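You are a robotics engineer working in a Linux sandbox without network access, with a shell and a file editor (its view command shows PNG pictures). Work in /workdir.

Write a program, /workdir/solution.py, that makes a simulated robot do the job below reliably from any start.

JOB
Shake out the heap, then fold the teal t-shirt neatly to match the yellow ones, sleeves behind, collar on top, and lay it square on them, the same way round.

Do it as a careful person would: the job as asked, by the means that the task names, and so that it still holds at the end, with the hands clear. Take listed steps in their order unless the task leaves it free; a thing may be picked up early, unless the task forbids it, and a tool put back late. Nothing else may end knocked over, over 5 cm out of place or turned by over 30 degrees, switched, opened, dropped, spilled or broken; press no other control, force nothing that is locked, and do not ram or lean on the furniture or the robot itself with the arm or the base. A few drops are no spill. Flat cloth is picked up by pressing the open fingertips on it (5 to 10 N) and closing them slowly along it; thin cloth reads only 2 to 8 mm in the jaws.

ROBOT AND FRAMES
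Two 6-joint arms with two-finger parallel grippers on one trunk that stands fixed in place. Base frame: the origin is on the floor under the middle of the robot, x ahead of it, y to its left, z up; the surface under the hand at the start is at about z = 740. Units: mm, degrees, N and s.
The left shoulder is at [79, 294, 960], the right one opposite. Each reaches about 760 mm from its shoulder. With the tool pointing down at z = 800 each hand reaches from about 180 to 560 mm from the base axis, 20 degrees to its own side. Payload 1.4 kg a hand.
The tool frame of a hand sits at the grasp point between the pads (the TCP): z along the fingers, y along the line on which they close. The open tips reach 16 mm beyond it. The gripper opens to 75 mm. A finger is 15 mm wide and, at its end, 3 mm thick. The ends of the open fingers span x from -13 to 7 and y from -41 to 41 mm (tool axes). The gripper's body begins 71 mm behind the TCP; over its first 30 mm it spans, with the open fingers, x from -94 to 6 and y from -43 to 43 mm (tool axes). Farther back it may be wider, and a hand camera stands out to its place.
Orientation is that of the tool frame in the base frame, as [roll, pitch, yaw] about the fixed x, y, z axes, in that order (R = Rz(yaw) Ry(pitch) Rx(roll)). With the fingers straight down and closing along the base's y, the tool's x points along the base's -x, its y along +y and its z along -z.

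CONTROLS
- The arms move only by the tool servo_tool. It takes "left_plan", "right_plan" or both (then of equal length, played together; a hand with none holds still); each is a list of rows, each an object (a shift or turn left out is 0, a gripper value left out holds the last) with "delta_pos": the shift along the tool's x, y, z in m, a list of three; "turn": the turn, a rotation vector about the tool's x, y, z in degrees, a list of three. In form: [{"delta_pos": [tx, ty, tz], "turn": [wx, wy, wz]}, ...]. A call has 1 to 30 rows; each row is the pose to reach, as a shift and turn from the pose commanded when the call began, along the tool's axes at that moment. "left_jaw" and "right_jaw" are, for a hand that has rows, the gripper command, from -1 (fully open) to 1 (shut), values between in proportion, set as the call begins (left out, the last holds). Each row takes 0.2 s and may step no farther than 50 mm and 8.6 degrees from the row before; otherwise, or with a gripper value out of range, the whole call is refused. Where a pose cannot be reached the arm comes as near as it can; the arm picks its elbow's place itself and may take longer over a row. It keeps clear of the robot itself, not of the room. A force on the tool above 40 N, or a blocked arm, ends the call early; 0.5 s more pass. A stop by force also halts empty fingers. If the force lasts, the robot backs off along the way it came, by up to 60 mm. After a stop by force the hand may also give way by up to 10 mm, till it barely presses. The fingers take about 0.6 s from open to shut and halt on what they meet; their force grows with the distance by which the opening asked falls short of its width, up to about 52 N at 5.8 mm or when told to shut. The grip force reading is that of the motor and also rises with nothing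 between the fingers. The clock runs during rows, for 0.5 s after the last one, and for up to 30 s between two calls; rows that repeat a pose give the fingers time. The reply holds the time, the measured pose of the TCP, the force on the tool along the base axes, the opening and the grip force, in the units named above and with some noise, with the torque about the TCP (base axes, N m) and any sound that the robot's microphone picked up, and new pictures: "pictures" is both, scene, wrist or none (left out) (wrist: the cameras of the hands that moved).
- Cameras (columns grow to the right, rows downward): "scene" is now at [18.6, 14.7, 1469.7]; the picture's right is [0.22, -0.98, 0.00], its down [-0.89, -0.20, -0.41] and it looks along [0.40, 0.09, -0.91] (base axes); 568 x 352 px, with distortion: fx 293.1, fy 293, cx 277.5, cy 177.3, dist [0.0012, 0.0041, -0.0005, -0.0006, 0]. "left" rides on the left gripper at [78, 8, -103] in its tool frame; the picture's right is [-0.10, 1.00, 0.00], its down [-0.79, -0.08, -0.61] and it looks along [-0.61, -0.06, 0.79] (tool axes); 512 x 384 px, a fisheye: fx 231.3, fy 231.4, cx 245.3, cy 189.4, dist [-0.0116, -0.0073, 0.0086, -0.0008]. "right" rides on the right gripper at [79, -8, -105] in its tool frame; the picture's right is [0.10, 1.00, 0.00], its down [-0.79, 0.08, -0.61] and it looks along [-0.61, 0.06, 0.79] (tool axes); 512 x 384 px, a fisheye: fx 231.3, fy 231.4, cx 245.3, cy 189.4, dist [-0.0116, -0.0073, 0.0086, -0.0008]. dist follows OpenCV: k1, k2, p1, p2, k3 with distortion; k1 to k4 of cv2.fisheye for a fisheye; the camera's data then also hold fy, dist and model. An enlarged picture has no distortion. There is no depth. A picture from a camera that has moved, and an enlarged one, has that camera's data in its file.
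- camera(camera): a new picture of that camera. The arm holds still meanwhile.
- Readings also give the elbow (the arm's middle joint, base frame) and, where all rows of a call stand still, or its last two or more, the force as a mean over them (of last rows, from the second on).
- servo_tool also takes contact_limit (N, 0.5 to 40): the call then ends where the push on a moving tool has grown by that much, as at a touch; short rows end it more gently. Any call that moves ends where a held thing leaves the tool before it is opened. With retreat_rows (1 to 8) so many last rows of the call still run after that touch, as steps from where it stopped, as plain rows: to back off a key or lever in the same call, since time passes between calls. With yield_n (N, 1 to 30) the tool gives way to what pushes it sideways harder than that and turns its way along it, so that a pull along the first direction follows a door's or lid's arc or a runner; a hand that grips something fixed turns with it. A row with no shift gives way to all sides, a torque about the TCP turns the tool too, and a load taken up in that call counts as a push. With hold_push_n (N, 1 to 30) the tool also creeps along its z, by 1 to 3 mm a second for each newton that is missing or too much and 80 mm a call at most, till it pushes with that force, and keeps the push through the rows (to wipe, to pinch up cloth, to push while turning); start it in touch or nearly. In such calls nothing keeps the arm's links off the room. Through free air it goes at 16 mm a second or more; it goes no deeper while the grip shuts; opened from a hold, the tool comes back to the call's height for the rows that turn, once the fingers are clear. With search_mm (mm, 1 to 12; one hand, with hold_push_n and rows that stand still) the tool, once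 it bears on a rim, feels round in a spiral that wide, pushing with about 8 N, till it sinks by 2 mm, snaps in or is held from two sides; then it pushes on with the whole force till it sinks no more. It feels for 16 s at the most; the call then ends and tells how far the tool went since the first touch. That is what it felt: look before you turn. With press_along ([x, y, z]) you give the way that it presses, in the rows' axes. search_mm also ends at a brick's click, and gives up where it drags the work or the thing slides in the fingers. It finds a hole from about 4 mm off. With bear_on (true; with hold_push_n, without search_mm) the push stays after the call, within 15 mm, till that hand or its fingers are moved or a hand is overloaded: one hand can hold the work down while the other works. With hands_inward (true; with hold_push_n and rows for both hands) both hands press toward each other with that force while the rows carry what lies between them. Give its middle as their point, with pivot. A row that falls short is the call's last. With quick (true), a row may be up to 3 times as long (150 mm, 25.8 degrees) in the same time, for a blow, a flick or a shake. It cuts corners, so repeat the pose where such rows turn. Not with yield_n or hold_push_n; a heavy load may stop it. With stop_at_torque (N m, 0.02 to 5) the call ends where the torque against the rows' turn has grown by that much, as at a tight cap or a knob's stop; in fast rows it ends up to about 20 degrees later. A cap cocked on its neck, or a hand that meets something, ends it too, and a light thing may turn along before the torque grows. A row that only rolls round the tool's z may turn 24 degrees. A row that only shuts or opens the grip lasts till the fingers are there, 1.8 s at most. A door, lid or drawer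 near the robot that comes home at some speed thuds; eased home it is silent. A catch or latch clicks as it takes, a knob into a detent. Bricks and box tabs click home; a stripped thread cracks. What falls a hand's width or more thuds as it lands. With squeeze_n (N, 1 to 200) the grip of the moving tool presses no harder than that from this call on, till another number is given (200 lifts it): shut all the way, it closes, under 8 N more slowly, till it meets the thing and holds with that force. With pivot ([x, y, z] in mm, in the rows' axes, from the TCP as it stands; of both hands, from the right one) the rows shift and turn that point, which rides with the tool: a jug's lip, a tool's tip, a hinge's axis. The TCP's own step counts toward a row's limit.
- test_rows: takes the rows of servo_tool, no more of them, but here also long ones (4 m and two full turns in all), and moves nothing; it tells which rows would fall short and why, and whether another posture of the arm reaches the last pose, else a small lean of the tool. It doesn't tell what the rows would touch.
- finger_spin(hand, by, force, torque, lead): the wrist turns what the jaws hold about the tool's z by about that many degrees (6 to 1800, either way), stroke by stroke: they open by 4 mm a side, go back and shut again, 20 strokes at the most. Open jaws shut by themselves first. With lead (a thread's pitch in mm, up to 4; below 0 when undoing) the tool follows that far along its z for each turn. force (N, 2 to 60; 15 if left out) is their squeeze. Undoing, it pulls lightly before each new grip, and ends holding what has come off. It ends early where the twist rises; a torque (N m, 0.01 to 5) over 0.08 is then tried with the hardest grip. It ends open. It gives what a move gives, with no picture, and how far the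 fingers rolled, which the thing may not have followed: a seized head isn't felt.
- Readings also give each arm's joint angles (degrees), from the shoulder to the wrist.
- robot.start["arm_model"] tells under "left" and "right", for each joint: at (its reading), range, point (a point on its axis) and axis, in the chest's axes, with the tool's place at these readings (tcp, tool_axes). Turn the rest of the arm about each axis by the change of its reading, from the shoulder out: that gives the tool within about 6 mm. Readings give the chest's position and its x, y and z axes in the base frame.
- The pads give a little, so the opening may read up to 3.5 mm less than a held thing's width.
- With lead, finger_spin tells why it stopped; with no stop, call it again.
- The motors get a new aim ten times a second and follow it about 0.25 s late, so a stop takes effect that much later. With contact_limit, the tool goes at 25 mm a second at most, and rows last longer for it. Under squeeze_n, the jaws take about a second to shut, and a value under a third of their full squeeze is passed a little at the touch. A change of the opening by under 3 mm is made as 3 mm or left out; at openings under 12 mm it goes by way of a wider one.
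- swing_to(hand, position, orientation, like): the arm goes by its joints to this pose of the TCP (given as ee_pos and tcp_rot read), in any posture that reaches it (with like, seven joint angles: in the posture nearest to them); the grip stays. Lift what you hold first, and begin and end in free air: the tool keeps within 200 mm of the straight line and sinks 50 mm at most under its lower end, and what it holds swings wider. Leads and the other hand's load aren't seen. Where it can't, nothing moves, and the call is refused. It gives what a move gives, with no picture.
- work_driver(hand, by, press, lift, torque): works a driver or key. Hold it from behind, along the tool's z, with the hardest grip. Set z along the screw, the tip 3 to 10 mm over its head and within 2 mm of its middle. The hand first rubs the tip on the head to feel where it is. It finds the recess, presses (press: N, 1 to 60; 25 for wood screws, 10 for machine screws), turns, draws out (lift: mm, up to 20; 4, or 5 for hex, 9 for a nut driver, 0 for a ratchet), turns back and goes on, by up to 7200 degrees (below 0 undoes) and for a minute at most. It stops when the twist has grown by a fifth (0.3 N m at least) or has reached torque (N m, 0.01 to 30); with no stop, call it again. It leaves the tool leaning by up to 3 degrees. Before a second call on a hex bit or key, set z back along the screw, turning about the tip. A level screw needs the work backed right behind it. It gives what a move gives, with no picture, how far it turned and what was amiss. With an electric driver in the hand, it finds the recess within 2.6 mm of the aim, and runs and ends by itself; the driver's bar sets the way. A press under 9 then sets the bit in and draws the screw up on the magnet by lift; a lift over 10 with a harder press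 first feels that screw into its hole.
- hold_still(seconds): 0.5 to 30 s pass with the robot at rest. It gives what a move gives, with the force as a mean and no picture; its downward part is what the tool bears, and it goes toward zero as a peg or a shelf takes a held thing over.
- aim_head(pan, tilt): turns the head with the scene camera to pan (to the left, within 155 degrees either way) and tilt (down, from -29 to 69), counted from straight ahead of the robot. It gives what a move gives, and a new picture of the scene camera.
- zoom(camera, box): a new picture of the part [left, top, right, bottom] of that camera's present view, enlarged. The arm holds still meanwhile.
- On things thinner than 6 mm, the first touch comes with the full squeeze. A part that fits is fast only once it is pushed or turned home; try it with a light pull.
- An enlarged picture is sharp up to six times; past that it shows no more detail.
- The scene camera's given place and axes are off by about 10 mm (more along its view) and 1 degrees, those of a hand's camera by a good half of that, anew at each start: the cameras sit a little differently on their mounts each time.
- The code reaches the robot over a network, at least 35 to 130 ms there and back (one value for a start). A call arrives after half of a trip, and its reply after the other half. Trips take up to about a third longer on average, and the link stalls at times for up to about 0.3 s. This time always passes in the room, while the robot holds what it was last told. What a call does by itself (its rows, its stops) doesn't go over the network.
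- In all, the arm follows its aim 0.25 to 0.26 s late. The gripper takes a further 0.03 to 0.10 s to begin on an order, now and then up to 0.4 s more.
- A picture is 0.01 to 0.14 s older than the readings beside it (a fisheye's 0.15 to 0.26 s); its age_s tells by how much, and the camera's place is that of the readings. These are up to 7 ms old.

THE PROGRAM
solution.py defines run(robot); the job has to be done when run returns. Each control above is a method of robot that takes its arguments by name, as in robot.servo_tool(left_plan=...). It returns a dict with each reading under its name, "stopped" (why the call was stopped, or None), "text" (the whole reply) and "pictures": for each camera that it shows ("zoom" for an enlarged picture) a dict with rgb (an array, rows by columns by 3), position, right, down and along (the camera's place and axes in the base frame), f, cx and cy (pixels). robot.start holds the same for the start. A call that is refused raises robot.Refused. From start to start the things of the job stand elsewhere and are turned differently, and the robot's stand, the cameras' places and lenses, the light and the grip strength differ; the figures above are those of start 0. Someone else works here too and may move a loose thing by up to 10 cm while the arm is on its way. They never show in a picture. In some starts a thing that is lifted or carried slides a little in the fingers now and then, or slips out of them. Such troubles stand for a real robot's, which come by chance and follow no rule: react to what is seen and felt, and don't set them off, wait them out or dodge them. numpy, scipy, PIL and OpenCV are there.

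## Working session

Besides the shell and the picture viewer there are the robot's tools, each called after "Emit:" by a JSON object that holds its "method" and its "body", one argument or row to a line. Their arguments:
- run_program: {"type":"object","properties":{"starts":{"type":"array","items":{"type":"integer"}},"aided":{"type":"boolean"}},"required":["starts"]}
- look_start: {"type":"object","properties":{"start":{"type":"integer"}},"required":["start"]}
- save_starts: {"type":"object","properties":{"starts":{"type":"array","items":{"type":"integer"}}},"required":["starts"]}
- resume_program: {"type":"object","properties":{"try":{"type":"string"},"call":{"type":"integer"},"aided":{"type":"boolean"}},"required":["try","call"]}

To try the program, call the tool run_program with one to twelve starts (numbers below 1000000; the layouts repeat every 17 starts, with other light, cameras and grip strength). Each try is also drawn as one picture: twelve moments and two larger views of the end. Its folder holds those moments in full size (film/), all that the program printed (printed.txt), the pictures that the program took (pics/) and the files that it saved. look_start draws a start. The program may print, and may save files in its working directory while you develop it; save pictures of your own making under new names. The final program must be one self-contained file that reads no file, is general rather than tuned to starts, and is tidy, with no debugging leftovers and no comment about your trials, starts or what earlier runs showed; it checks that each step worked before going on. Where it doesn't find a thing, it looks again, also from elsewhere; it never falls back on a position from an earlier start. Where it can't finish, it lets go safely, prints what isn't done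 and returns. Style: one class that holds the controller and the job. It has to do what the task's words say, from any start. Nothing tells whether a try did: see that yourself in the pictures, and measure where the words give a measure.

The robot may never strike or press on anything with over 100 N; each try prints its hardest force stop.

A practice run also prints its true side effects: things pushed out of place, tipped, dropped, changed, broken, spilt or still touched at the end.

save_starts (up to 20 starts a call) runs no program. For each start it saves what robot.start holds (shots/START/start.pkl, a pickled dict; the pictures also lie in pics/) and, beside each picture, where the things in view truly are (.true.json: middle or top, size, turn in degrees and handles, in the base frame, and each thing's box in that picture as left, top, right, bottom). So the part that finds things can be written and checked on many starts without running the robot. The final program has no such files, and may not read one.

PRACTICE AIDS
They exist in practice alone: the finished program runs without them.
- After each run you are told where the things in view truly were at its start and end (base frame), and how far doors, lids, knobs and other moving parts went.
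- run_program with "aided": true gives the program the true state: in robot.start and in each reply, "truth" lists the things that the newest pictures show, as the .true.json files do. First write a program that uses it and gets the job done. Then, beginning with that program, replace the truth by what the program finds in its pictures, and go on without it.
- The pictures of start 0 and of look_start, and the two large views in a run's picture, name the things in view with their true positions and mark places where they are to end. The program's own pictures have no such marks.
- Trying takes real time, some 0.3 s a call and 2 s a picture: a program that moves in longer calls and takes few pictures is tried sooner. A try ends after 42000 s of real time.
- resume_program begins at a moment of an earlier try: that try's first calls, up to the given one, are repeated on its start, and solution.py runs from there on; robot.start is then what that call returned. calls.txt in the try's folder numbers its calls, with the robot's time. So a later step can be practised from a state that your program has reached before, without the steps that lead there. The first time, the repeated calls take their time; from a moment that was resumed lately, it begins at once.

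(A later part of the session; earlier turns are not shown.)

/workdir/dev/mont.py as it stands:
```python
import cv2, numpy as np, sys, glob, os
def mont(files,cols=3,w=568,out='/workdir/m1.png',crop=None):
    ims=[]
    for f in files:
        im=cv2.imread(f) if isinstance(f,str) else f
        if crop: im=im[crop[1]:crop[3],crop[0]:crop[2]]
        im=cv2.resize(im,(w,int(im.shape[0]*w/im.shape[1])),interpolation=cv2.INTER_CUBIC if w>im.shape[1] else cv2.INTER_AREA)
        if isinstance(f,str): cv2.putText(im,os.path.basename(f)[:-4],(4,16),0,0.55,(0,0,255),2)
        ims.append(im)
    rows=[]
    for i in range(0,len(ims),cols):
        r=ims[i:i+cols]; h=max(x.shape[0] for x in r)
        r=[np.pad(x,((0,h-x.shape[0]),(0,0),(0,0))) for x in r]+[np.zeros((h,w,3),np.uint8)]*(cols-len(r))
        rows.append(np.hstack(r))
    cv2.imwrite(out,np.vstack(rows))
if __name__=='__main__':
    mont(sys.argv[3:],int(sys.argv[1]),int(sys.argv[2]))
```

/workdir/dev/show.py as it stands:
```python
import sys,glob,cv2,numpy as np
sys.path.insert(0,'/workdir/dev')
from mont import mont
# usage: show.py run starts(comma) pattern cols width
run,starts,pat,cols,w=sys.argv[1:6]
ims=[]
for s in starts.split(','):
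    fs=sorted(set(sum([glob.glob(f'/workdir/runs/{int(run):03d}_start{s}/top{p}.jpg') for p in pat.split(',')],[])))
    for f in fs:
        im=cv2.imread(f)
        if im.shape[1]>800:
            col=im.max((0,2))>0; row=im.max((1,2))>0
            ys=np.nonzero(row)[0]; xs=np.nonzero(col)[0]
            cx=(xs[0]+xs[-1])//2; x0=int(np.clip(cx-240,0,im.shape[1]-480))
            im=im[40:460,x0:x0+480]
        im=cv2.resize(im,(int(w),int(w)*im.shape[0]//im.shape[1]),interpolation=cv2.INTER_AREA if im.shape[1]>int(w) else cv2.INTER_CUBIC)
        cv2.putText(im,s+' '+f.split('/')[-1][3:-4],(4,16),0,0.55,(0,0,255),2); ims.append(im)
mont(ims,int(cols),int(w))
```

Emit:
{"method": "run_program", "body": {
  "starts": [2123],
  "aided": true
}}

```text
start 2123: the program ran to its end; ended at 68 s after 46 calls; force stops 0; side effects: none; picture: runs/030_start2123/film.png
truly, at the start (base frame, mm): teal t-shirt middle [464.0, 23.0, 742.0], its own corners (two of the hem, then the upper outer ends) [[255.0, 217.0, 742.0], [213.0, -113.0, 742.0], [545.0, -242.0, 743.0], [610.0, 258.0, 743.0]], the middle of its top edge [665.0, -3.0, 742.0], 100% lying open; folded yellow t-shirt middle [525.0, 418.0, 771.0], turned -89.0 degrees; folded yellow t-shirt middle [537.0, 425.0, 750.0], turned -91.0 degrees
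truly, at the end (base frame, mm): teal t-shirt middle [466.0, 23.0, 742.0], its own corners (two of the hem, then the upper outer ends) [[264.0, 221.0, 742.0], [213.0, -108.0, 742.0], [545.0, -242.0, 742.0], [609.0, 258.0, 743.0]], the middle of its top edge [665.0, -3.0, 742.0], 100% lying open; tea towel middle [63.0, 673.0, 913.0], its own corners [[220.0, 546.0, 911.0], [218.0, 551.0, 913.0], [211.0, 550.0, 914.0], [207.0, 550.0, 916.0]], 27% lying open; folded yellow t-shirt middle [525.0, 418.0, 771.0], turned -89.0 degrees; folded yellow t-shirt middle [537.0, 425.0, 750.0], turned -91.0 degrees; blender speed dial middle [141.0, 886.0, 995.0], turned to 0.0 degrees (shut 0.0, open 120.0)
truly, parts that move: blender speed dial turns from 0 (shut) to 120 (open) degrees: 0 at the start, 0 to 0 on the way, 0 at the end
```

```bash
cd /workdir; paste - - < <(grep -v POSE runs/030_start2123/log.txt) | sed -e 's/  */ /g' | cut -c1-170; python3 dev/show.py 030 2123 '*z' 4 450
```

```text
 glide [278 264 779] miss [-9. 4. -6.] [ 1. 2.3 -0.1] F [ 0. -0. 3.]	 M [-0.05, 0.16, -0.02] J [34.8, -0.9, 0.0, 163.9, 6.6, 132.8, 107.0]
 glide [287 260 774] miss [0. 0. 0.] [-0.2 -0.3 -0. ] F [-1. -2. 3.]	 M [-0.09, 0.09, -0.01] J [34.6, 2.1, 0.0, 164.7, -0.3, 133.2, 106.7]
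 glide [287 259 766] miss [ 0. -1. -0.] [-0.1 -0.2 0.1] F [0. 0. 3.]	 M [0.05, 0.11, -0.03] J [34.8, 5.7, 0.0, 164.8, -3.5, 133.3, 107.2]
 glide [290 258 762] miss [ 3. -2. 2.] [-0.2 -0.3 0.1] F [-0. -1. 3.]	 M [0.02, 0.02, 0.05] J [34.8, 7.8, 0.0, 164.9, -6.0, 133.3, 107.0]
 glide [289 258 756] miss [ 2. -2. 2.] [-0.3 -0.6 -0.2] F [ 1. -0. 3.]	 M [0.0, 0.04, 0.05] J [34.9, 10.4, 0.0, 165.5, -9.6, 133.3, 106.8]
 glide [288 259 750] miss [ 1. -1. 2.] [ 0.2 -0.2 -0.1] F [-4. 1. 11.]	 M [-0.09, 0.08, 0.01] J [34.9, 12.9, 0.0, 165.5, -11.4, 133.5, 106.9]
 glide [359 220 780] miss [-4. 3. -5.] [0.8 1.1 0.4] F [2. 2. 3.]	 M [-0.09, 0.12, -0.02] J [25.8, 9.2, 0.0, 156.4, -23.6, 114.2, 26.3]
 glide [365 217 775] miss [2. 0. 1.] [ 0.1 -0.4 0.4] F [0. 0. 4.]	 M [0.05, 0.05, 0.11] J [25.8, 11.9, 0.0, 156.9, -28.4, 114.2, 26.3]
 glide [365 216 769] miss [ 2. -1. 3.] [-0.4 -0.7 0.2] F [-0. -1. 4.]	 M [0.07, 0.06, 0.11] J [25.7, 14.2, 0.0, 157.5, -31.8, 113.8, 26.3]
 glide [363 217 760] miss [ 0. -0. -0.] [-0. 0. 0.] F [-2. 0. 3.]	 M [0.02, 0.1, 0.03] J [25.8, 16.7, 0.0, 157.5, -33.6, 113.9, 26.2]
 glide [363 217 754] miss [ 0. -0. 0.] [-0. 0. 0.] F [-1. 1. 4.]	 M [0.01, 0.11, 0.02] J [25.9, 18.8, 0.0, 157.5, -35.7, 113.9, 26.3]
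 glide [365 217 752] miss [2. 0. 4.] [ 0.2 -0.3 -0.1] F [-5. 1. 13.]	 M [0.02, 0.18, 0.01] J [25.8, 20.0, 0.0, 157.5, -37.2, 113.9, 25.9]
 glide [461 152 781] miss [ 1. 2. -4.] [0.4 0.5 0.2] F [1. 0. 3.]	 M [-0.05, 0.12, 0.0] J [24.1, 26.0, 0.0, 137.4, -31.9, 101.0, 9.2]
 glide [460 152 774] miss [-0. 2. -0.] [ 0.2 -0.1 0. ] F [ 1. -0. 4.]	 M [0.06, 0.08, 0.03] J [24.1, 27.6, 0.0, 138.6, -35.4, 100.9, 9.0]
 glide [465 150 771] miss [ 5. -0. 5.] [-0.2 -0.9 0.1] F [-3. 2. 3.]	 M [0.03, 0.05, 0.03] J [24.1, 29.3, 0.0, 137.8, -37.1, 100.9, 9.0]
 glide [460 152 759] miss [ 0. 2. -1.] [ 0.2 -0. 0. ] F [0. 0. 4.]	 M [0.04, 0.03, 0.03] J [24.1, 31.1, 0.0, 138.3, -38.5, 100.9, 9.0]
 glide [461 151 756] miss [1. 1. 2.] [ 0.1 -0.2 0.1] F [-3. 2. 5.]	 M [0.06, 0.06, 0.02] J [24.1, 32.0, 0.0, 138.3, -39.6, 100.9, 9.1]
 glide [467 149 756] miss [ 7. -1. 8.] [-0.6 -1.8 0. ] F [-5. 2. 7.]	 M [0.05, 0.11, -0.02] J [24.1, 33.3, 0.0, 138.3, -42.7, 100.9, 9.0]
 glide [390 263 774] miss [-10. 3. -11.] [ 0.6 3.2 -0.1] F [0. 0. 4.]	 M [-0.13, 0.06, -0.01] J [16.5, 14.3, 0.0, 152.9, -21.9, 119.8, 65.5]
 glide [401 261 774] miss [ 1. 1. -0.] [0.5 0.1 0.2] F [-0. 1. 4.]	 M [-0.03, 0.13, -0.1] J [16.8, 16.9, 0.0, 153.0, -27.6, 120.8, 65.5]
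 glide [406 259 771] miss [ 6. -1. 5.] [-0.4 -1.3 -0. ] F [ 1. -1. 5.]	 M [0.03, 0.09, 0.05] J [16.6, 18.8, 0.0, 153.3, -31.3, 120.2, 65.5]
 glide [401 259 760] miss [ 1. -1. 0.] [-0.1 0. -0.2] F [0. 0. 4.]	 M [-0.03, 0.07, 0.03] J [16.7, 21.0, 0.0, 153.6, -32.4, 120.1, 65.5]
 glide [401 260 755] miss [1. 0. 1.] [-0.1 0. 0. ] F [-1. -1. 5.]	 M [-0.02, 0.1, 0.01] J [16.6, 22.8, 0.0, 153.6, -34.2, 120.1, 65.5]
 glide [401 260 752] miss [ 1. -0. 4.] [-0.1 -0.4 -0.1] F [-4. -0. 12.]	 M [-0.05, 0.17, 0.01] J [16.7, 23.9, 0.0, 153.8, -35.9, 120.2, 65.5]
```

View /workdir/m1.png

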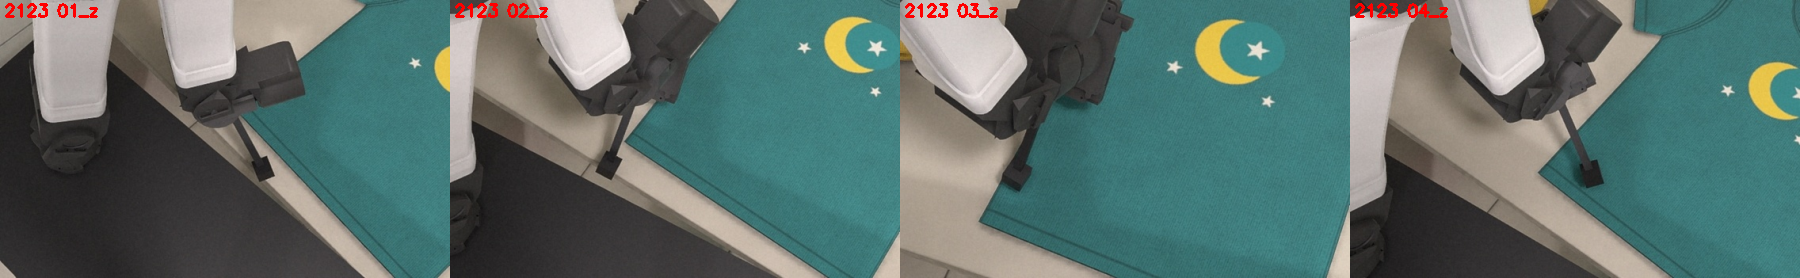

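```bash
cd /workdir/f; ls; wc -l a_base.py b_motion.py c_see.py d_cloth.py e_pile.py g_job.py; cat mk.sh; cat a_base.py
```

```text
a_base.py
b_motion.py
c_see.py
d_cloth.py
e_pile.py
ed.py
edges.py
g_job.py
jo.py
judge.py
mk.sh
mkids.py
none.py
o1.py
o10.py
o11.py
o12.py
o13.py
o14.py
o15.py
o16.py
o17.py
o18.py
o19.py
o2.py
o20.py
o21.py
o22.py
o23.py
o24.py
o25.py
o26.py
o3.py
o4.py
o5.py
o6.py
o7.py
o8.py
o9.py
off.py
p1.py
p10.py
p11.py
p12.py
p13.py
p2.py
p3.py
p4.py
p5.py
p6.py
p7.py
p8.py
p9.py
tail.py
x19.py
x20.py
x21.py
x22.py
x23.py
x25.py
x26.py
x27.py
x29.py
x30.py
  302 a_base.py
  239 b_motion.py
  265 c_see.py
  310 d_cloth.py
  171 e_pile.py
  163 g_job.py
 1450 total
#!/bin/bash
# ./mk.sh            -> final program;   ./mk.sh exp.py -> with the development tail
cd /workdir/f
cat a_base.py b_motion.py c_see.py d_cloth.py e_pile.py g_job.py > ../solution.py
if [ -n "$1" ]; then cat tail.py ../dev/x_ids.py "$@" >> ../solution.py; fi
python3 -m py_compile ../solution.py; wc -l ../solution.py
"""Shake out the teal t-shirt, fold it like the yellow ones and lay it on them.

Every fold is made by pinching the cloth at the crease, letting it hang and laying it down again.
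The shirt is first halved across the waist. The yellow pile is then slid to where both hands reach it,
the shirt is laid on it with both sides tucked under, and the pile is pushed back to its place.
Lengths are in mm and angles in degrees.
"""
import re
from contextlib import suppress

import cv2
import numpy as np
from scipy import ndimage
from scipy.optimize import least_squares
from scipy.spatial.transform import Rotation

HANDS = ("left", "right")
SIDE = {"left": 1, "right": -1}
OTHER = {"left": "right", "right": "left"}
TABLE = 740.0
UP = np.array([0.0, 0.0, 1.0])
AHEAD = np.array([400.0, 80.0])

# The robot's own build: fingertip in the tool frame, base plate, arm links, balls that cover a hand.
TIP = np.array([-3.0, 0.0, 16.0])
SHOULDER = {hand: np.array([60.0, 300.0 * SIDE[hand], 960.0]) for hand in HANDS}
PLATE_BACK, PLATE_FRONT, PLATE_HALF, PLATE_TOP = -78.6, 163.6, 434.1, 856.5
UPPER_ARM, FOREARM, ELBOW_SET, WRIST_LINK = 264.0, 245.0, 60.0, 74.0
JOINT_GIVE = np.degrees(1 / np.array([80e3, 80e3, 80e3, 40e3, 30e3, 30e3]))  # per N mm
JOINT_PLAY = np.array([0.7, 0.7, 0.7, 2.0, 2.0, 2.0])  # how far the joints may lie from their readings
JOINT_LAGS = np.array([[-0.3, -1.9, -1.4, -1.1, -0.75, -0.8], [0.2, 1.2, 0.9, 1.0, 0.75, 0.8]])  # by friction, each way
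HAND_BALLS = np.array(
    [[-44, 0, -115, 32], [78, 0, -103, 22], [44, 0, -116, 12], [0, -22, 0, 6], [0, 22, 0, 6],
     [-28, -25, -40, 12], [-28, 25, -40, 12]]
    + [[x, y, -88, 18] for x in (-76, -44, -12) for y in (-28, 28)], float)
RADII, FIRST_WRIST_BALL = np.r_[[42] * 3, [33] * 9, [36] * 2, HAND_BALLS[:, 3]], 12
YAWS, TILTS, ROLLS = np.arange(-180, 180, 10.0), np.arange(-40, 66, 5.0), np.arange(-60, 61, 10.0)

# The t-shirt's pattern: u runs from the hem to the collar, v across it.
HALF_PATTERN = np.array([[0, 166.5], [262.6, 166.6], [247.8, 203.9], [336.7, 259.9], [348.1, 250.5],
                         [400.2, 159.1], [437.5, 66.2], [449, 54.3], [437.9, 36.8], [432.6, 0]])
PATTERN = np.vstack([HALF_PATTERN, HALF_PATTERN[-2::-1] * [1, -1]])
PRINT = np.array([[279.6, 17.2], [300.7, -23.7], [245.0, 54.3], [243.0, -53.7]])  # the moon and the stars
MOON_AREA = 2200.0
MIDDLE, AREA = np.array([215.0, 0.0]), cv2.contourArea(PATTERN.astype(np.float32))
HEM_GRIP, WAIST_GRIP, SHOULDER_GRIP = np.array([[20.0, 147.0], [213.0, 150.0], [390.0, 135.0]])

# The outline of a folded t-shirt on the pile about its middle, and half its length and width.
HALF_PILE = np.array([[-114, 70], [-100, 83], [0, 89], [75, 91], [86, 80], [89, 62], [98, 50], [90, 25], [88, 0.0]])
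PILE = np.vstack([HALF_PILE, HALF_PILE[-2::-1] * [1, -1]])
PILE_HALF = np.array([114.5, 94.5])
CLOTH, PILE_HEIGHT, STACK_HEIGHT = 2.0, 42.0, 52.0  # heights of the open shirt, the pile, and the shirt's rim on it

# The outline (across, down) of the shirt when it hangs from one point.
CONE = np.array([[0, 0], [60, 150], [90, 300], [100, 450], [0, 555], [-100, 450], [-90, 300], [-60, 150]], float)
# The way of the grips over the pile: to its left, over its top, and how much of the twist and the lead is left.
TO_AND_FRO = [(118, 326, 1), (96, 276, 1), (-24, 215, 1), (-145, 173, 1), (-98, 151, 0.9), (-39, 121, 0.6),
              (11, 83, 0.3), (49, 39, 0.1), (71, 10, 0)]
TWIST, LAST_TWIST, LEAD, STRETCH = 17, 3, -17, 14
SIDE_CREASE, FAR_GRIP, SHOULDER_LINE = 96, 400, 427  # v of the side creases, u of the far grip and the far edge
PATS = [(-95, -38, 0), (-95, 38, 0)]  # where on the pile the laid shirt is pressed down, and the hand's turn
MOST_SLANT, MOST_BEND = 7, 0.33  # of a push: against the side that it bears on, and its turn per mm
MOST_LIFTS, LIFTS_TO_REFOLD, MOST_GOES = 32, 8, 10

# The grid on which the table is seen from above.
CELL = 1.5
MAP = np.stack(np.meshgrid(np.arange(100, 820, CELL), np.arange(-480, 800, CELL), indexing="ij"), -1)


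def unit(angle):
    return np.stack([np.cos(np.radians(angle)), np.sin(np.radians(angle))], -1)


def heading(vector):
    return np.degrees(np.arctan2(vector[..., 1], vector[..., 0]))


def length_of(vector):
    return np.linalg.norm(vector, axis=-1)


def wrap(angle, period=360.0):
    return (angle + period / 2) % period - period / 2


def axes_of(angle):
    return np.stack([unit(angle), unit(angle + 90)], 1)


def at(xy, height):
    """The points that lie so high over the table."""
    xy = np.asarray(xy, float)
    return np.concatenate([xy, np.full((*xy.shape[:-1], 1), TABLE + height)], -1)


def to_base(pose, points):
    """Pattern coordinates to the base frame. A pose is the middle's x and y, the heading and two stretches (%)."""
    return (np.asarray(points, float) - MIDDLE) * (1 + pose[3:] / 100) @ axes_of(pose[2]).T + pose[:2]


def to_pattern(pose, points):
    return to_own(pose, points) / (1 + pose[3:] / 100) + MIDDLE


def to_own(pose, points):
    return (np.asarray(points, float) - pose[:2]) @ axes_of(pose[2])


def amiss(pile, goal):
    """How far a pile's place and heading are from a goal, in one figure."""
    return np.hypot(length_of(pile[..., :2] - goal[:2]), 1.6 * wrap(pile[..., 2] - goal[2]))


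def cramped(pile):
    """How far the robot's base plate reaches into the room that a t-shirt on the pile needs."""
    edge = PLATE_FRONT + 1j * (PLATE_HALF - np.arange(0, 200, 40))
    own = (edge - (pile[..., :2] @ [1, 1j])[..., None]) * np.exp(-1j * np.radians(pile[..., 2:]))
    return np.minimum(PILE_HALF[0] + 14 - np.abs(own.real), PILE_HALF[1] + 25 - np.abs(own.imag)).max(-1).clip(0)


def pushed(pile, push):
    """Where a push takes the pile. A push is its direction in the pile's axes, its slant, length and turn."""
    side, slant, length, turn = np.moveaxis(push, -1, 0)
    shift = unit(pile[..., 2] + side + slant + turn / 2) * length[..., None]
    return pile + np.stack(np.broadcast_arrays(shift[..., 0], shift[..., 1], turn), -1)


def outside(polygon, points):
    """How far points lie outside a clockwise polygon; below zero inside."""
    edges = np.roll(polygon, -1, 0) - polygon
    offsets = points[:, None] - polygon
    share = np.clip((offsets * edges).sum(-1) / (edges * edges).sum(-1), 0, 1)
    distance = length_of(offsets - share[..., None] * edges).min(1)
    above = offsets[..., 1] > 0
    cross = edges[:, 0] * offsets[..., 1] - edges[:, 1] * offsets[..., 0]
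    crossings = (above != np.roll(above, -1, 1)) & ((cross > 0) == above)
    return np.where(crossings.sum(1) % 2, -distance, distance)


def along_outline(polygon, spacing):
    ends = zip(polygon, np.roll(polygon, -1, 0))
    return np.vstack([np.linspace(a, b, max(round(length_of(b - a) / spacing), 1), endpoint=False) for a, b in ends])


def drape_from(grips):
    """The pattern's outline (across toward the first grip, down) as it hangs from two of its points."""
    own = (along_outline(PATTERN, 60) - grips.mean(0)) @ axes_of(heading(grips[0] - grips[1]))
    return own * [1, np.sign(own[:, 1].mean())]


def orient(yaw=0.0, tilt=0.0, roll=0.0):
    """Fingers down, their tips leaning by tilt toward yaw. Without roll they close level."""
    angles = np.stack(np.broadcast_arrays(yaw, -np.asarray(tilt, float), roll), -1)
    return Rotation.from_euler("ZYX", angles, degrees=True).as_matrix() @ np.diag([-1.0, 1.0, -1.0])


def posture(hand, tip, rot):
    """For many hand orientations: the room left to the joints' ends, balls that cover the arm, the joints' axes."""
    tcp, x, z, base = tip - rot @ TIP, rot[..., 0], rot[..., 2], SHOULDER[hand]
    wrist = tcp - 44.0 * x - 166.3 * z
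    out = (wrist - base) * [1, 1, 0] / length_of((wrist - base)[:, :2])[:, None]

    def link(angle):
        return out * np.sin(angle)[:, None] + UP * np.cos(angle)[:, None]

    pitch = np.arctan2((z * out).sum(1), z[:, 2]) % (2 * np.pi)
    fourth = wrist - WRIST_LINK * link(pitch)
    shoulder = base + 20.0 * out
    ahead, height = ((fourth - shoulder) * out).sum(1), fourth[:, 2] - base[2]
    span, fore = np.hypot(ahead, height), np.hypot(FOREARM, ELBOW_SET)
    bend = np.arccos(np.clip((span**2 - UPPER_ARM**2 - fore**2) / (2 * UPPER_ARM * fore), -1, 1))
    q2 = np.arctan2(ahead, height) - np.arctan2(fore * np.sin(bend), UPPER_ARM + fore * np.cos(bend))
    q3 = bend + np.arctan2(ELBOW_SET, FOREARM)
    level, under = np.cross(UP, out), link(pitch + np.pi / 2)
    q5 = np.arcsin(np.clip((z * level).sum(1), -1, 1))
    q6 = np.arctan2((np.cross(under, x) * z).sum(1), (under * x).sum(1))
    joints = np.degrees([q2, q3, pitch - q2 - q3, q5, q6])
    room = np.min([(UPPER_ARM + fore - 7 - span) / 2, 100 - np.abs(joints[0] - 15), 172 - joints[1],
                   87 - np.abs(joints[2]), 82 - np.abs(joints[3]), 110 - np.abs(joints[4])], axis=0)
    elbow = shoulder + UPPER_ARM * link(q2)
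    balls = [shoulder + (elbow - shoulder) * s for s in (0.6, 0.8, 1.0)]
    bracket = elbow + ELBOW_SET * link(q2 + q3 - np.pi / 2)
    balls += [bracket + (fourth - bracket) * s for s in (0.05, 0.25, 0.45)]
    balls += [elbow + (fourth - elbow) * s for s in np.linspace(0.16, 1, 6)]
    balls += [wrist, wrist - 60.0 * under]
    on_hand = tcp[:, None] + np.einsum("nij,kj->nki", rot, HAND_BALLS[:, :3])
    axes = [(base, UP), (shoulder, level), (elbow, level), (fourth, level), (wrist, under), (wrist, z)]
    return room, np.concatenate([np.stack(balls, 1), on_hand], 1), axes


def jacobian(hand, tip, rot):
    """How the fingertips shift and turn for one degree of each joint."""
    axes = posture(hand, tip, rot[None])[2]
    return np.stack([np.append(np.radians(np.cross(axis, tip - point)), axis) for point, axis in axes], 1)


def error_model(hand, tip, rot):
    """How the joints' offsets show in the fingertips' true pose; in their height the wrist's counts twice."""
    model = jacobian(hand, tip, rot)
    model[2, 3] *= 2
    return model


def with_joints_turned(hand, pose, angles):
    motion = jacobian(hand, *pose) @ angles
    return pose[0] + motion[:3], Rotation.from_rotvec(motion[3:], degrees=True).as_matrix() @ pose[1]


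def joint_turns(hand, start, end):
    """The turns of the joints that lead from one pose to another close by."""
    motion = np.r_[end[0] - start[0], Rotation.from_matrix(end[1] @ start[1].T).as_rotvec(degrees=True)]
    return np.linalg.lstsq(jacobian(hand, *start), motion, rcond=None)[0]


def way(tip, yaw, yaw_play=None, tilt=0.0, tilt_play=25.0, roll_play=25.0, period=180.0, roll=0.0):
    """A point of a fingertip's track, with the wished orientation and how far it may stray.

    yaw is the direction of the ridge of cloth between the fingers, either way round.
    """
    def wish(yaws, tilts, rolls):
        lean = roll * np.where(np.abs(yaws) < 90, 1, -1)
        cost = ((tilts - tilt) / tilt_play) ** 2 + ((rolls - lean) / roll_play) ** 2
        return cost if yaw_play is None else cost + (wrap(yaws, period) / yaw_play) ** 2

    return np.asarray(tip, float), yaw, wish


def part(poses, start, stop):
    return {hand: route[start:stop] for hand, route in poses.items()}


def mounted(picture, mount):
    """The picture with its camera's true place and axes; mount is the camera's error on its mount."""
    axes = np.stack([picture["right"], picture["down"], picture["along"]], 1)
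    return picture | {"eye": picture["position"] + axes @ mount[3:],
                      "axes": axes @ Rotation.from_rotvec(mount[:3], degrees=True).as_matrix()}


def project(view, points):
    x, y, z = np.moveaxis((np.asarray(points, float) - view["eye"]) @ view["axes"], -1, 0)
    k = view.get("dist")
    if view.get("model") == "fisheye":
        r = np.hypot(x, y) + 1e-9
        t = np.arctan2(r, z)
        gain = t * np.polyval([k[3], k[2], k[1], k[0], 1], t * t) / r
        x, y = x * gain, y * gain
    else:
        x, y = x / np.maximum(z, 1), y / np.maximum(z, 1)
        if k is not None:
            r = np.minimum(x * x + y * y, 4)
            gain = np.polyval([k[4], k[1], k[0], 1], r)
            x, y = (x * gain + 2 * k[2] * x * y + k[3] * (r + 2 * x * x),
                    y * gain + 2 * k[3] * x * y + k[2] * (r + 2 * y * y))
    return np.stack([view["f"] * x + view["cx"], view.get("fy", view["f"]) * y + view["cy"]], -1)


def sample(view, points):
    """The colours seen at a grid of points; black outside the picture."""
    pixels = project(view, points).astype(np.float32)
    return cv2.remap(view["rgb"], pixels[..., 0], pixels[..., 1], cv2.INTER_LINEAR)


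def fisheye_rays(view, pixels):
    """The directions in which a hand's camera sees these pixels."""
    angles = np.linspace(0, 1.5, 150)
    flat = (pixels - np.array([view["cx"], view["cy"]])) / [view["f"], view["fy"]]
    radius = length_of(flat) + 1e-9
    angle = np.interp(radius, angles * np.polyval([*view["dist"][::-1], 1], angles**2), angles)
    return np.c_[flat * (np.sin(angle) / radius)[:, None], np.cos(angle)] @ view["axes"].T


def teal(rgb):
    colour = cv2.GaussianBlur(rgb.astype(np.float32), (0, 0), 0.7) + 4
    return ((colour[..., 1] + colour[..., 2]) / 2 - colour[..., 0]) / colour.mean(-1) > 0.35


def yellow(rgb):
    red, green, blue = np.moveaxis(cv2.GaussianBlur(rgb.astype(np.float32), (0, 0), 0.7) + 4, -1, 0)
    return (green > 1.7 * blue) & (red > green) & (red < 1.7 * green) & (red > 40)


def largest(mask):
    count, labels, stats, _ = cv2.connectedComponentsWithStats(mask.astype(np.uint8))
    return labels == 1 + stats[1:, cv2.CC_STAT_AREA].argmax() if count > 1 else np.zeros(mask.shape, bool)


def area_of(cells):
    return cells.sum() * CELL**2


def rim_of(cells, hidden):
    """The points of a patch's outline on the map, but for those where it runs out of sight."""
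    contours = cv2.findContours(cells.astype(np.uint8), cv2.RETR_EXTERNAL, cv2.CHAIN_APPROX_NONE)[0]
    rim = max(contours, key=len)[::3, 0, ::-1]
    return MAP[tuple(rim[~ndimage.binary_dilation(hidden, iterations=4)[tuple(rim.T)]].T)]


def read_map(values, points):
    cells = np.moveaxis((np.asarray(points) - MAP[0, 0]) / CELL, -1, 0)
    return ndimage.map_coordinates(values, cells, order=1, mode="nearest")
```

```bash
cd /workdir/f; cat b_motion.py
```

```text
class ShirtFolder:
    """The controller and the job. A step that goes wrong raises RuntimeError, and the job takes it up anew."""

    def __init__(self, robot):
        self.robot = robot
        self.reply = robot.start
        self.command = {hand: self.measured(hand) for hand in HANDS}
        self.adrift = set()  # hands whose last command was cut short
        self.holding = set()
        self.offsets = {hand: np.zeros(6) for hand in HANDS}  # where the joints are against their readings
        self.lags = JOINT_LAGS  # of the left arm, as last felt
        self.mounts = {camera: np.zeros(6) for camera in ("scene", *HANDS)}
        self.head = mounted(robot.start["pictures"]["scene"], self.mounts["scene"])
        self.table_axes, self.table_near, self.table_far, self.table_right = np.eye(2), 170.0, 620.0, -100.0
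        self.rim_distance = None  # how far each cell of the map lay outside the cloth when it was last seen
        self.bare = self.hidden = None  # the cells that were then seen to be free of it, and those out of sight
        self.stack = None  # the outline of the t-shirt about the pile's middle, once it lies there
        self.pile = self.home = None  # the pile's x, y and heading, now and where it belongs
        self.let_go_at = np.zeros(2)
        self.lifts = 0
        self.faults = ["the t-shirt is not folded"]

    # ------------------------------------------------------------------ motion

    def measured(self, hand):
        rot = Rotation.from_euler("xyz", self.reply[hand + "_tcp_rot"], degrees=True).as_matrix()
        return np.array(self.reply[hand + "_ee_pos"], float) + rot @ TIP, rot

    def error(self, hand, tip, rot):
        """How far the fingertips truly lie from where the arm reads them in this pose."""
        return error_model(hand, tip, rot)[:3] @ self.offsets[hand]

    def as_read(self, hand, poses):
        return [(tip - self.error(hand, tip, rot), rot) for tip, rot in poses]

    def give(self, hand, force):
        """The shift and turn that must be commanded beyond a touch for the soft arm to press down so hard."""
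        model = jacobian(hand, *self.measured(hand))
        motion = model @ (JOINT_GIVE * np.degrees(model[2]) * -force)
        return motion[:3], Rotation.from_rotvec(motion[3:], degrees=True).as_matrix()

    def rows(self, hand, poses):
        tip, rot = self.command[hand]
        return [{"delta_pos": (rot.T @ (p - r @ TIP - tip + rot @ TIP) / 1000).tolist(),
                 "turn": Rotation.from_matrix(rot.T @ r).as_rotvec(degrees=True).tolist()} for p, r in poses]

    def play(self, paths, opening=None, **options):
        """Send one pose a row; fails where an arm was stopped or fell well short."""
        done, count = 0, len(next(iter(paths.values())))
        while done < count:
            call, last = dict(options), min(done + 30, count)
            for hand, poses in paths.items():
                call[hand + "_plan"] = self.rows(hand, poses[done:last])
                if opening is not None:
                    call[hand + "_jaw"] = 1 - min(opening, 75) / 37.5
            self.reply = self.robot.servo_tool(**call)
            stopped, text = self.reply["stopped"], self.reply["text"]
            if stopped or "out of reach" in text:
                self.adrift.update(paths)
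                short = re.findall(r"out of reach.*?row (\d+).*?short by ([\d.]+) mm and ([\d.]+) deg", text)
                if stopped or not short or max(float(value) for found in short for value in found[1:]) > 15:
                    self.command.update({hand: self.measured(hand) for hand in paths})
                    raise RuntimeError(stopped or "a hand could not reach its place")
                last = done + int(short[0][0])
            self.command.update({hand: poses[last - 1] for hand, poses in paths.items()})
            done = last

    def move(self, routes, step=46.0, rest=0, **options):
        """Take the hands together through their poses, in rows of at most step mm."""
        paths, last = {hand: [] for hand in routes}, {hand: self.command[hand] for hand in routes}
        for goals in zip(*routes.values()):
            goals = dict(zip(routes, goals))
            turns = {hand: Rotation.from_matrix(goals[hand][1] @ last[hand][1].T).as_rotvec() for hand in routes}
            count = 1
            for hand in routes:
                angle = length_of(turns[hand])
                reach = length_of(goals[hand][0] - last[hand][0]) + 16.5 * angle
                count = max(count, int(np.ceil(max(reach / step, np.degrees(angle) / 8.2))))
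            for hand in routes:
                tip, rot = last[hand]
                for share in np.arange(1, count + 1) / count:
                    turn = Rotation.from_rotvec(turns[hand] * share).as_matrix()
                    paths[hand].append((tip + (goals[hand][0] - tip) * share, turn @ rot))
            last = goals
        self.play({hand: paths[hand] + [last[hand]] * rest for hand in routes}, **options)

    def glide(self, goal):
        """Take the left fingertips exactly to a pose: each joint's command leads by the lag that friction causes."""
        start = self.measured("left")
        goal = goal[0] - self.error("left", *goal), with_joints_turned("left", goal, -self.offsets["left"])[1]
        forward = (1 + np.tanh(joint_turns("left", start, goal) / 0.3)) / 2
        lead = self.lags[0] * (1 - forward) + self.lags[1] * forward
        self.move({"left": [with_joints_turned("left", pose, lead) for pose in (start, goal)]}, step=16)
        if "left" in self.adrift:
            raise RuntimeError("the left hand fell short of its place")
        end = self.measured("left")
        felt = np.clip(joint_turns("left", end, self.command["left"]), JOINT_LAGS - 0.8, JOINT_LAGS + 0.8)
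        self.lags = np.where(joint_turns("left", start, end) * [[-1], [1]] > 0.5, felt, self.lags)

    def jaws(self, hands, opening, **options):
        self.play({hand: [self.command[hand]] for hand in hands}, opening, **options)

    def holds(self, hand):
        return 1.4 < self.reply[hand + "_width"] < 28

    def shadows(self, hand, tip, rot, height):
        """The discs, at a height over the table, that an arm hides from the head: their middles and radii."""
        eye, balls = self.head["eye"], posture(hand, tip, rot[None])[1][0]
        scale = (eye[2] - TABLE - height) / np.maximum(eye[2] - balls[:, 2], 50)
        return eye[:2] + (balls[:, :2] - eye[:2]) * scale[:, None], RADII * scale

    def resting_place(self, hand, watched=None):
        """Where the hand waits: aside, or wherever its arm hides the least of a watched spot from the head."""
        places = [(310, 490 * SIDE[hand], 970)]
        if watched is None or hand == "right":
            return np.array(places[0], float)
        places += [(250, 570, 980), (350, 200, 990), (330, 80, 990), (280, -20, 960)]

        def hides(place):
            middles, radii = self.shadows(hand, place, orient(heading(place - SHOULDER[hand]), 15), PILE_HEIGHT)
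            return np.maximum(170 - length_of(middles - watched) + radii, 0).sum()

        return min(np.array(places, float), key=hides)

    def rest_track(self, hand, tip, yaw, watched=None):
        """From tip out to the hand's resting place."""
        place = self.resting_place(hand, watched)
        middle = np.r_[max((tip[0] + place[0]) / 2, 280), (tip[1] + place[1]) / 2, max(tip[2], 920)]
        return [way(middle, yaw, tilt=15), way(place, yaw, tilt=15)]

    def park(self, watched=None, hands=HANDS):
        """Lift the hands and take them aside; one that fell short of a command swings there by its joints."""
        tracks, goals = {}, dict(self.command)
        for hand in hands:
            tip = self.command[hand][0]
            if length_of(self.resting_place(hand, watched) - tip) > 25:
                lifted = np.r_[max(tip[0], 265), tip[1], max(tip[2], min(tip[2] + 100, 900))]
                tracks[hand] = [way(lifted, 0), *self.rest_track(hand, tip, 0, watched)]
        if tracks:
            poses = self.plan(tracks)[0]
            goals.update({hand: route[-1] for hand, route in poses.items()})
            with suppress(RuntimeError):
                self.move(poses)
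        for hand in sorted(self.adrift.intersection(hands)):
            if self.measured(hand)[0][2] < TABLE + 130:
                raise RuntimeError(f"the {hand} hand did not get clear of the table")
            tip, rot = goals[hand]
            angles = Rotation.from_matrix(rot).as_euler("xyz", degrees=True).tolist()
            self.adrift.discard(hand)
            self.reply = self.robot.swing_to(hand=hand, position=(tip - rot @ TIP).tolist(), orientation=angles)
            self.command[hand] = goals[hand]

    # ------------------------------------------------------------------ planning

    def clearance(self, balls):
        """How far each posture keeps from the table, the wall, the side counter and the robot's base."""
        (x, y, z), radii = np.moveaxis(balls[:, FIRST_WRIST_BALL:], -1, 0), RADII[FIRST_WRIST_BALL:]
        plate = np.hypot(np.maximum(x - PLATE_FRONT, 0), np.maximum(z - PLATE_TOP, 0))
        column = np.hypot(np.hypot(x - 60, np.abs(y) - 300), np.maximum(z - 980, 0)) - 68
        depth = balls[..., :2] @ self.table_axes[:, 0]
        counter = np.max([depth[:, FIRST_WRIST_BALL:] - self.table_near, 380 - y, z - 925], axis=0)
        floor = np.where(radii > 15, z - TABLE, np.inf)
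        near = (np.min([plate, column, counter, floor], axis=0) - radii).min(1)
        return np.minimum(near, (self.table_far + 5 - depth - RADII).min(1))

    def plan(self, tracks, apart=30):
        """Choose the hands' orientations along tracks of way() points; returns the poses and a cost.

        A dynamic programme over a grid of orientations keeps each hand near its wishes, within
        reach and clear of the room; the hands are planned in turn to keep the arms apart.
        """
        grid = np.stack(np.meshgrid(YAWS, TILTS, ROLLS, indexing="ij"), -1)
        shape, grid = grid.shape[:3], grid.reshape(-1, 3)
        rots = orient(*grid.T)
        steps = [(wrap(angles[:, None] - angles) / 14) ** 2 for angles in (YAWS, TILTS, ROLLS)]
        layers = {hand: [] for hand in tracks}
        for hand, track in tracks.items():
            for tip, yaw, wish in track:
                keep = np.nonzero(wish(*grid.T) < 60)[0]
                rot = Rotation.from_euler("z", yaw, degrees=True).as_matrix() @ rots[keep]
                room, balls, _ = posture(hand, tip, rot)
                cost = wish(*grid[keep].T) + 20 * np.maximum(2 - room, 0) + 0.3 * np.maximum(7 - room, 0)
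                if not layers[hand]:
                    turn = np.arccos(np.clip(((rot * self.command[hand][1]).sum((1, 2)) - 1) / 2, -1, 1))
                    cost += (np.degrees(turn) / 20) ** 2
                good = cost < cost.min() + 120
                keep, rot, balls, cost = keep[good], rot[good], balls[good], cost[good]
                cost += 4 * np.maximum(10 - self.clearance(balls), 0)
                layers[hand].append((keep, rot, balls.astype(np.float32), cost))

        def solve(hand, others, weight):
            total, history = np.zeros(shape), []
            for (keep, _, balls, cost), other in zip(layers[hand], others):
                for axis, step in enumerate(steps):
                    total = np.moveaxis((np.moveaxis(total, axis, -1)[..., None] + step).min(-2), -1, axis)
                here = total.ravel()[keep] + cost
                live = np.nonzero(here < here.min() + 150)[0]
                if other is not None:
                    flat = balls[live].reshape(-1, 3)
                    square = (flat**2).sum(1)[:, None] + (other**2).sum(1) - 2 * flat @ other.T
                    gap = (np.sqrt(np.maximum(square, 0)) - RADII).min(1).reshape(len(live), -1) - RADII
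                    here[live] += weight * np.maximum(apart - gap.min(1), 0)
                total = np.full(shape, 1e9)
                total.ravel()[keep[live]] = here[live]
                history.append(total.ravel())
            picks = [history[-1].argmin()]
            for earlier in history[-2::-1]:
                i, j, k = np.unravel_index(picks[0], shape)
                change = steps[0][i][:, None, None] + steps[1][j][:, None] + steps[2][k]
                picks.insert(0, (earlier + change.ravel()).argmin())
            return [np.searchsorted(layer[0], pick) for layer, pick in zip(layers[hand], picks)], history[-1].min()

        count = len(next(iter(tracks.values())))
        bodies = {hand: [None if hand in tracks else posture(hand, tip, rot[None])[1][0]] * count
                  for hand, (tip, rot) in self.command.items()}
        poses, costs = {}, {}
        for weight in (0.1, 0.6, 3.0) if len(tracks) > 1 else (3.0,):
            for hand in tracks:
                picks, costs[hand] = solve(hand, bodies[OTHER[hand]], weight)
                bodies[hand] = [layer[2][i] for layer, i in zip(layers[hand], picks)]
                poses[hand] = [(point[0], layer[1][i]) for point, layer, i in zip(tracks[hand], layers[hand], picks)]
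        return poses, sum(costs.values())

    def approach(self, hand, track):
        """The track with three points before it that lead down to its first."""
        first, yaw, wish = track[0]
        over = np.r_[max(first[0], 215), first[1], first[2] + 100]
        middle = np.maximum((self.command[hand][0] + over) / 2, [260, -np.inf, 900])
        return [way(middle, yaw, tilt=10), way(over, yaw), (first + 40 * UP, yaw, wish), *track]

    def retreat(self, hand, track):
        """The track with three points after it that lead up and aside."""
        last, yaw, _ = track[-1]
        clear = np.r_[max(last[0], 215), last[1], last[2] + 70]
        return [*track, way(clear, yaw), *self.rest_track(hand, clear, yaw)]

    def plan_visit(self, tracks):
        return self.plan({hand: self.retreat(hand, self.approach(hand, track)) for hand, track in tracks.items()})
```

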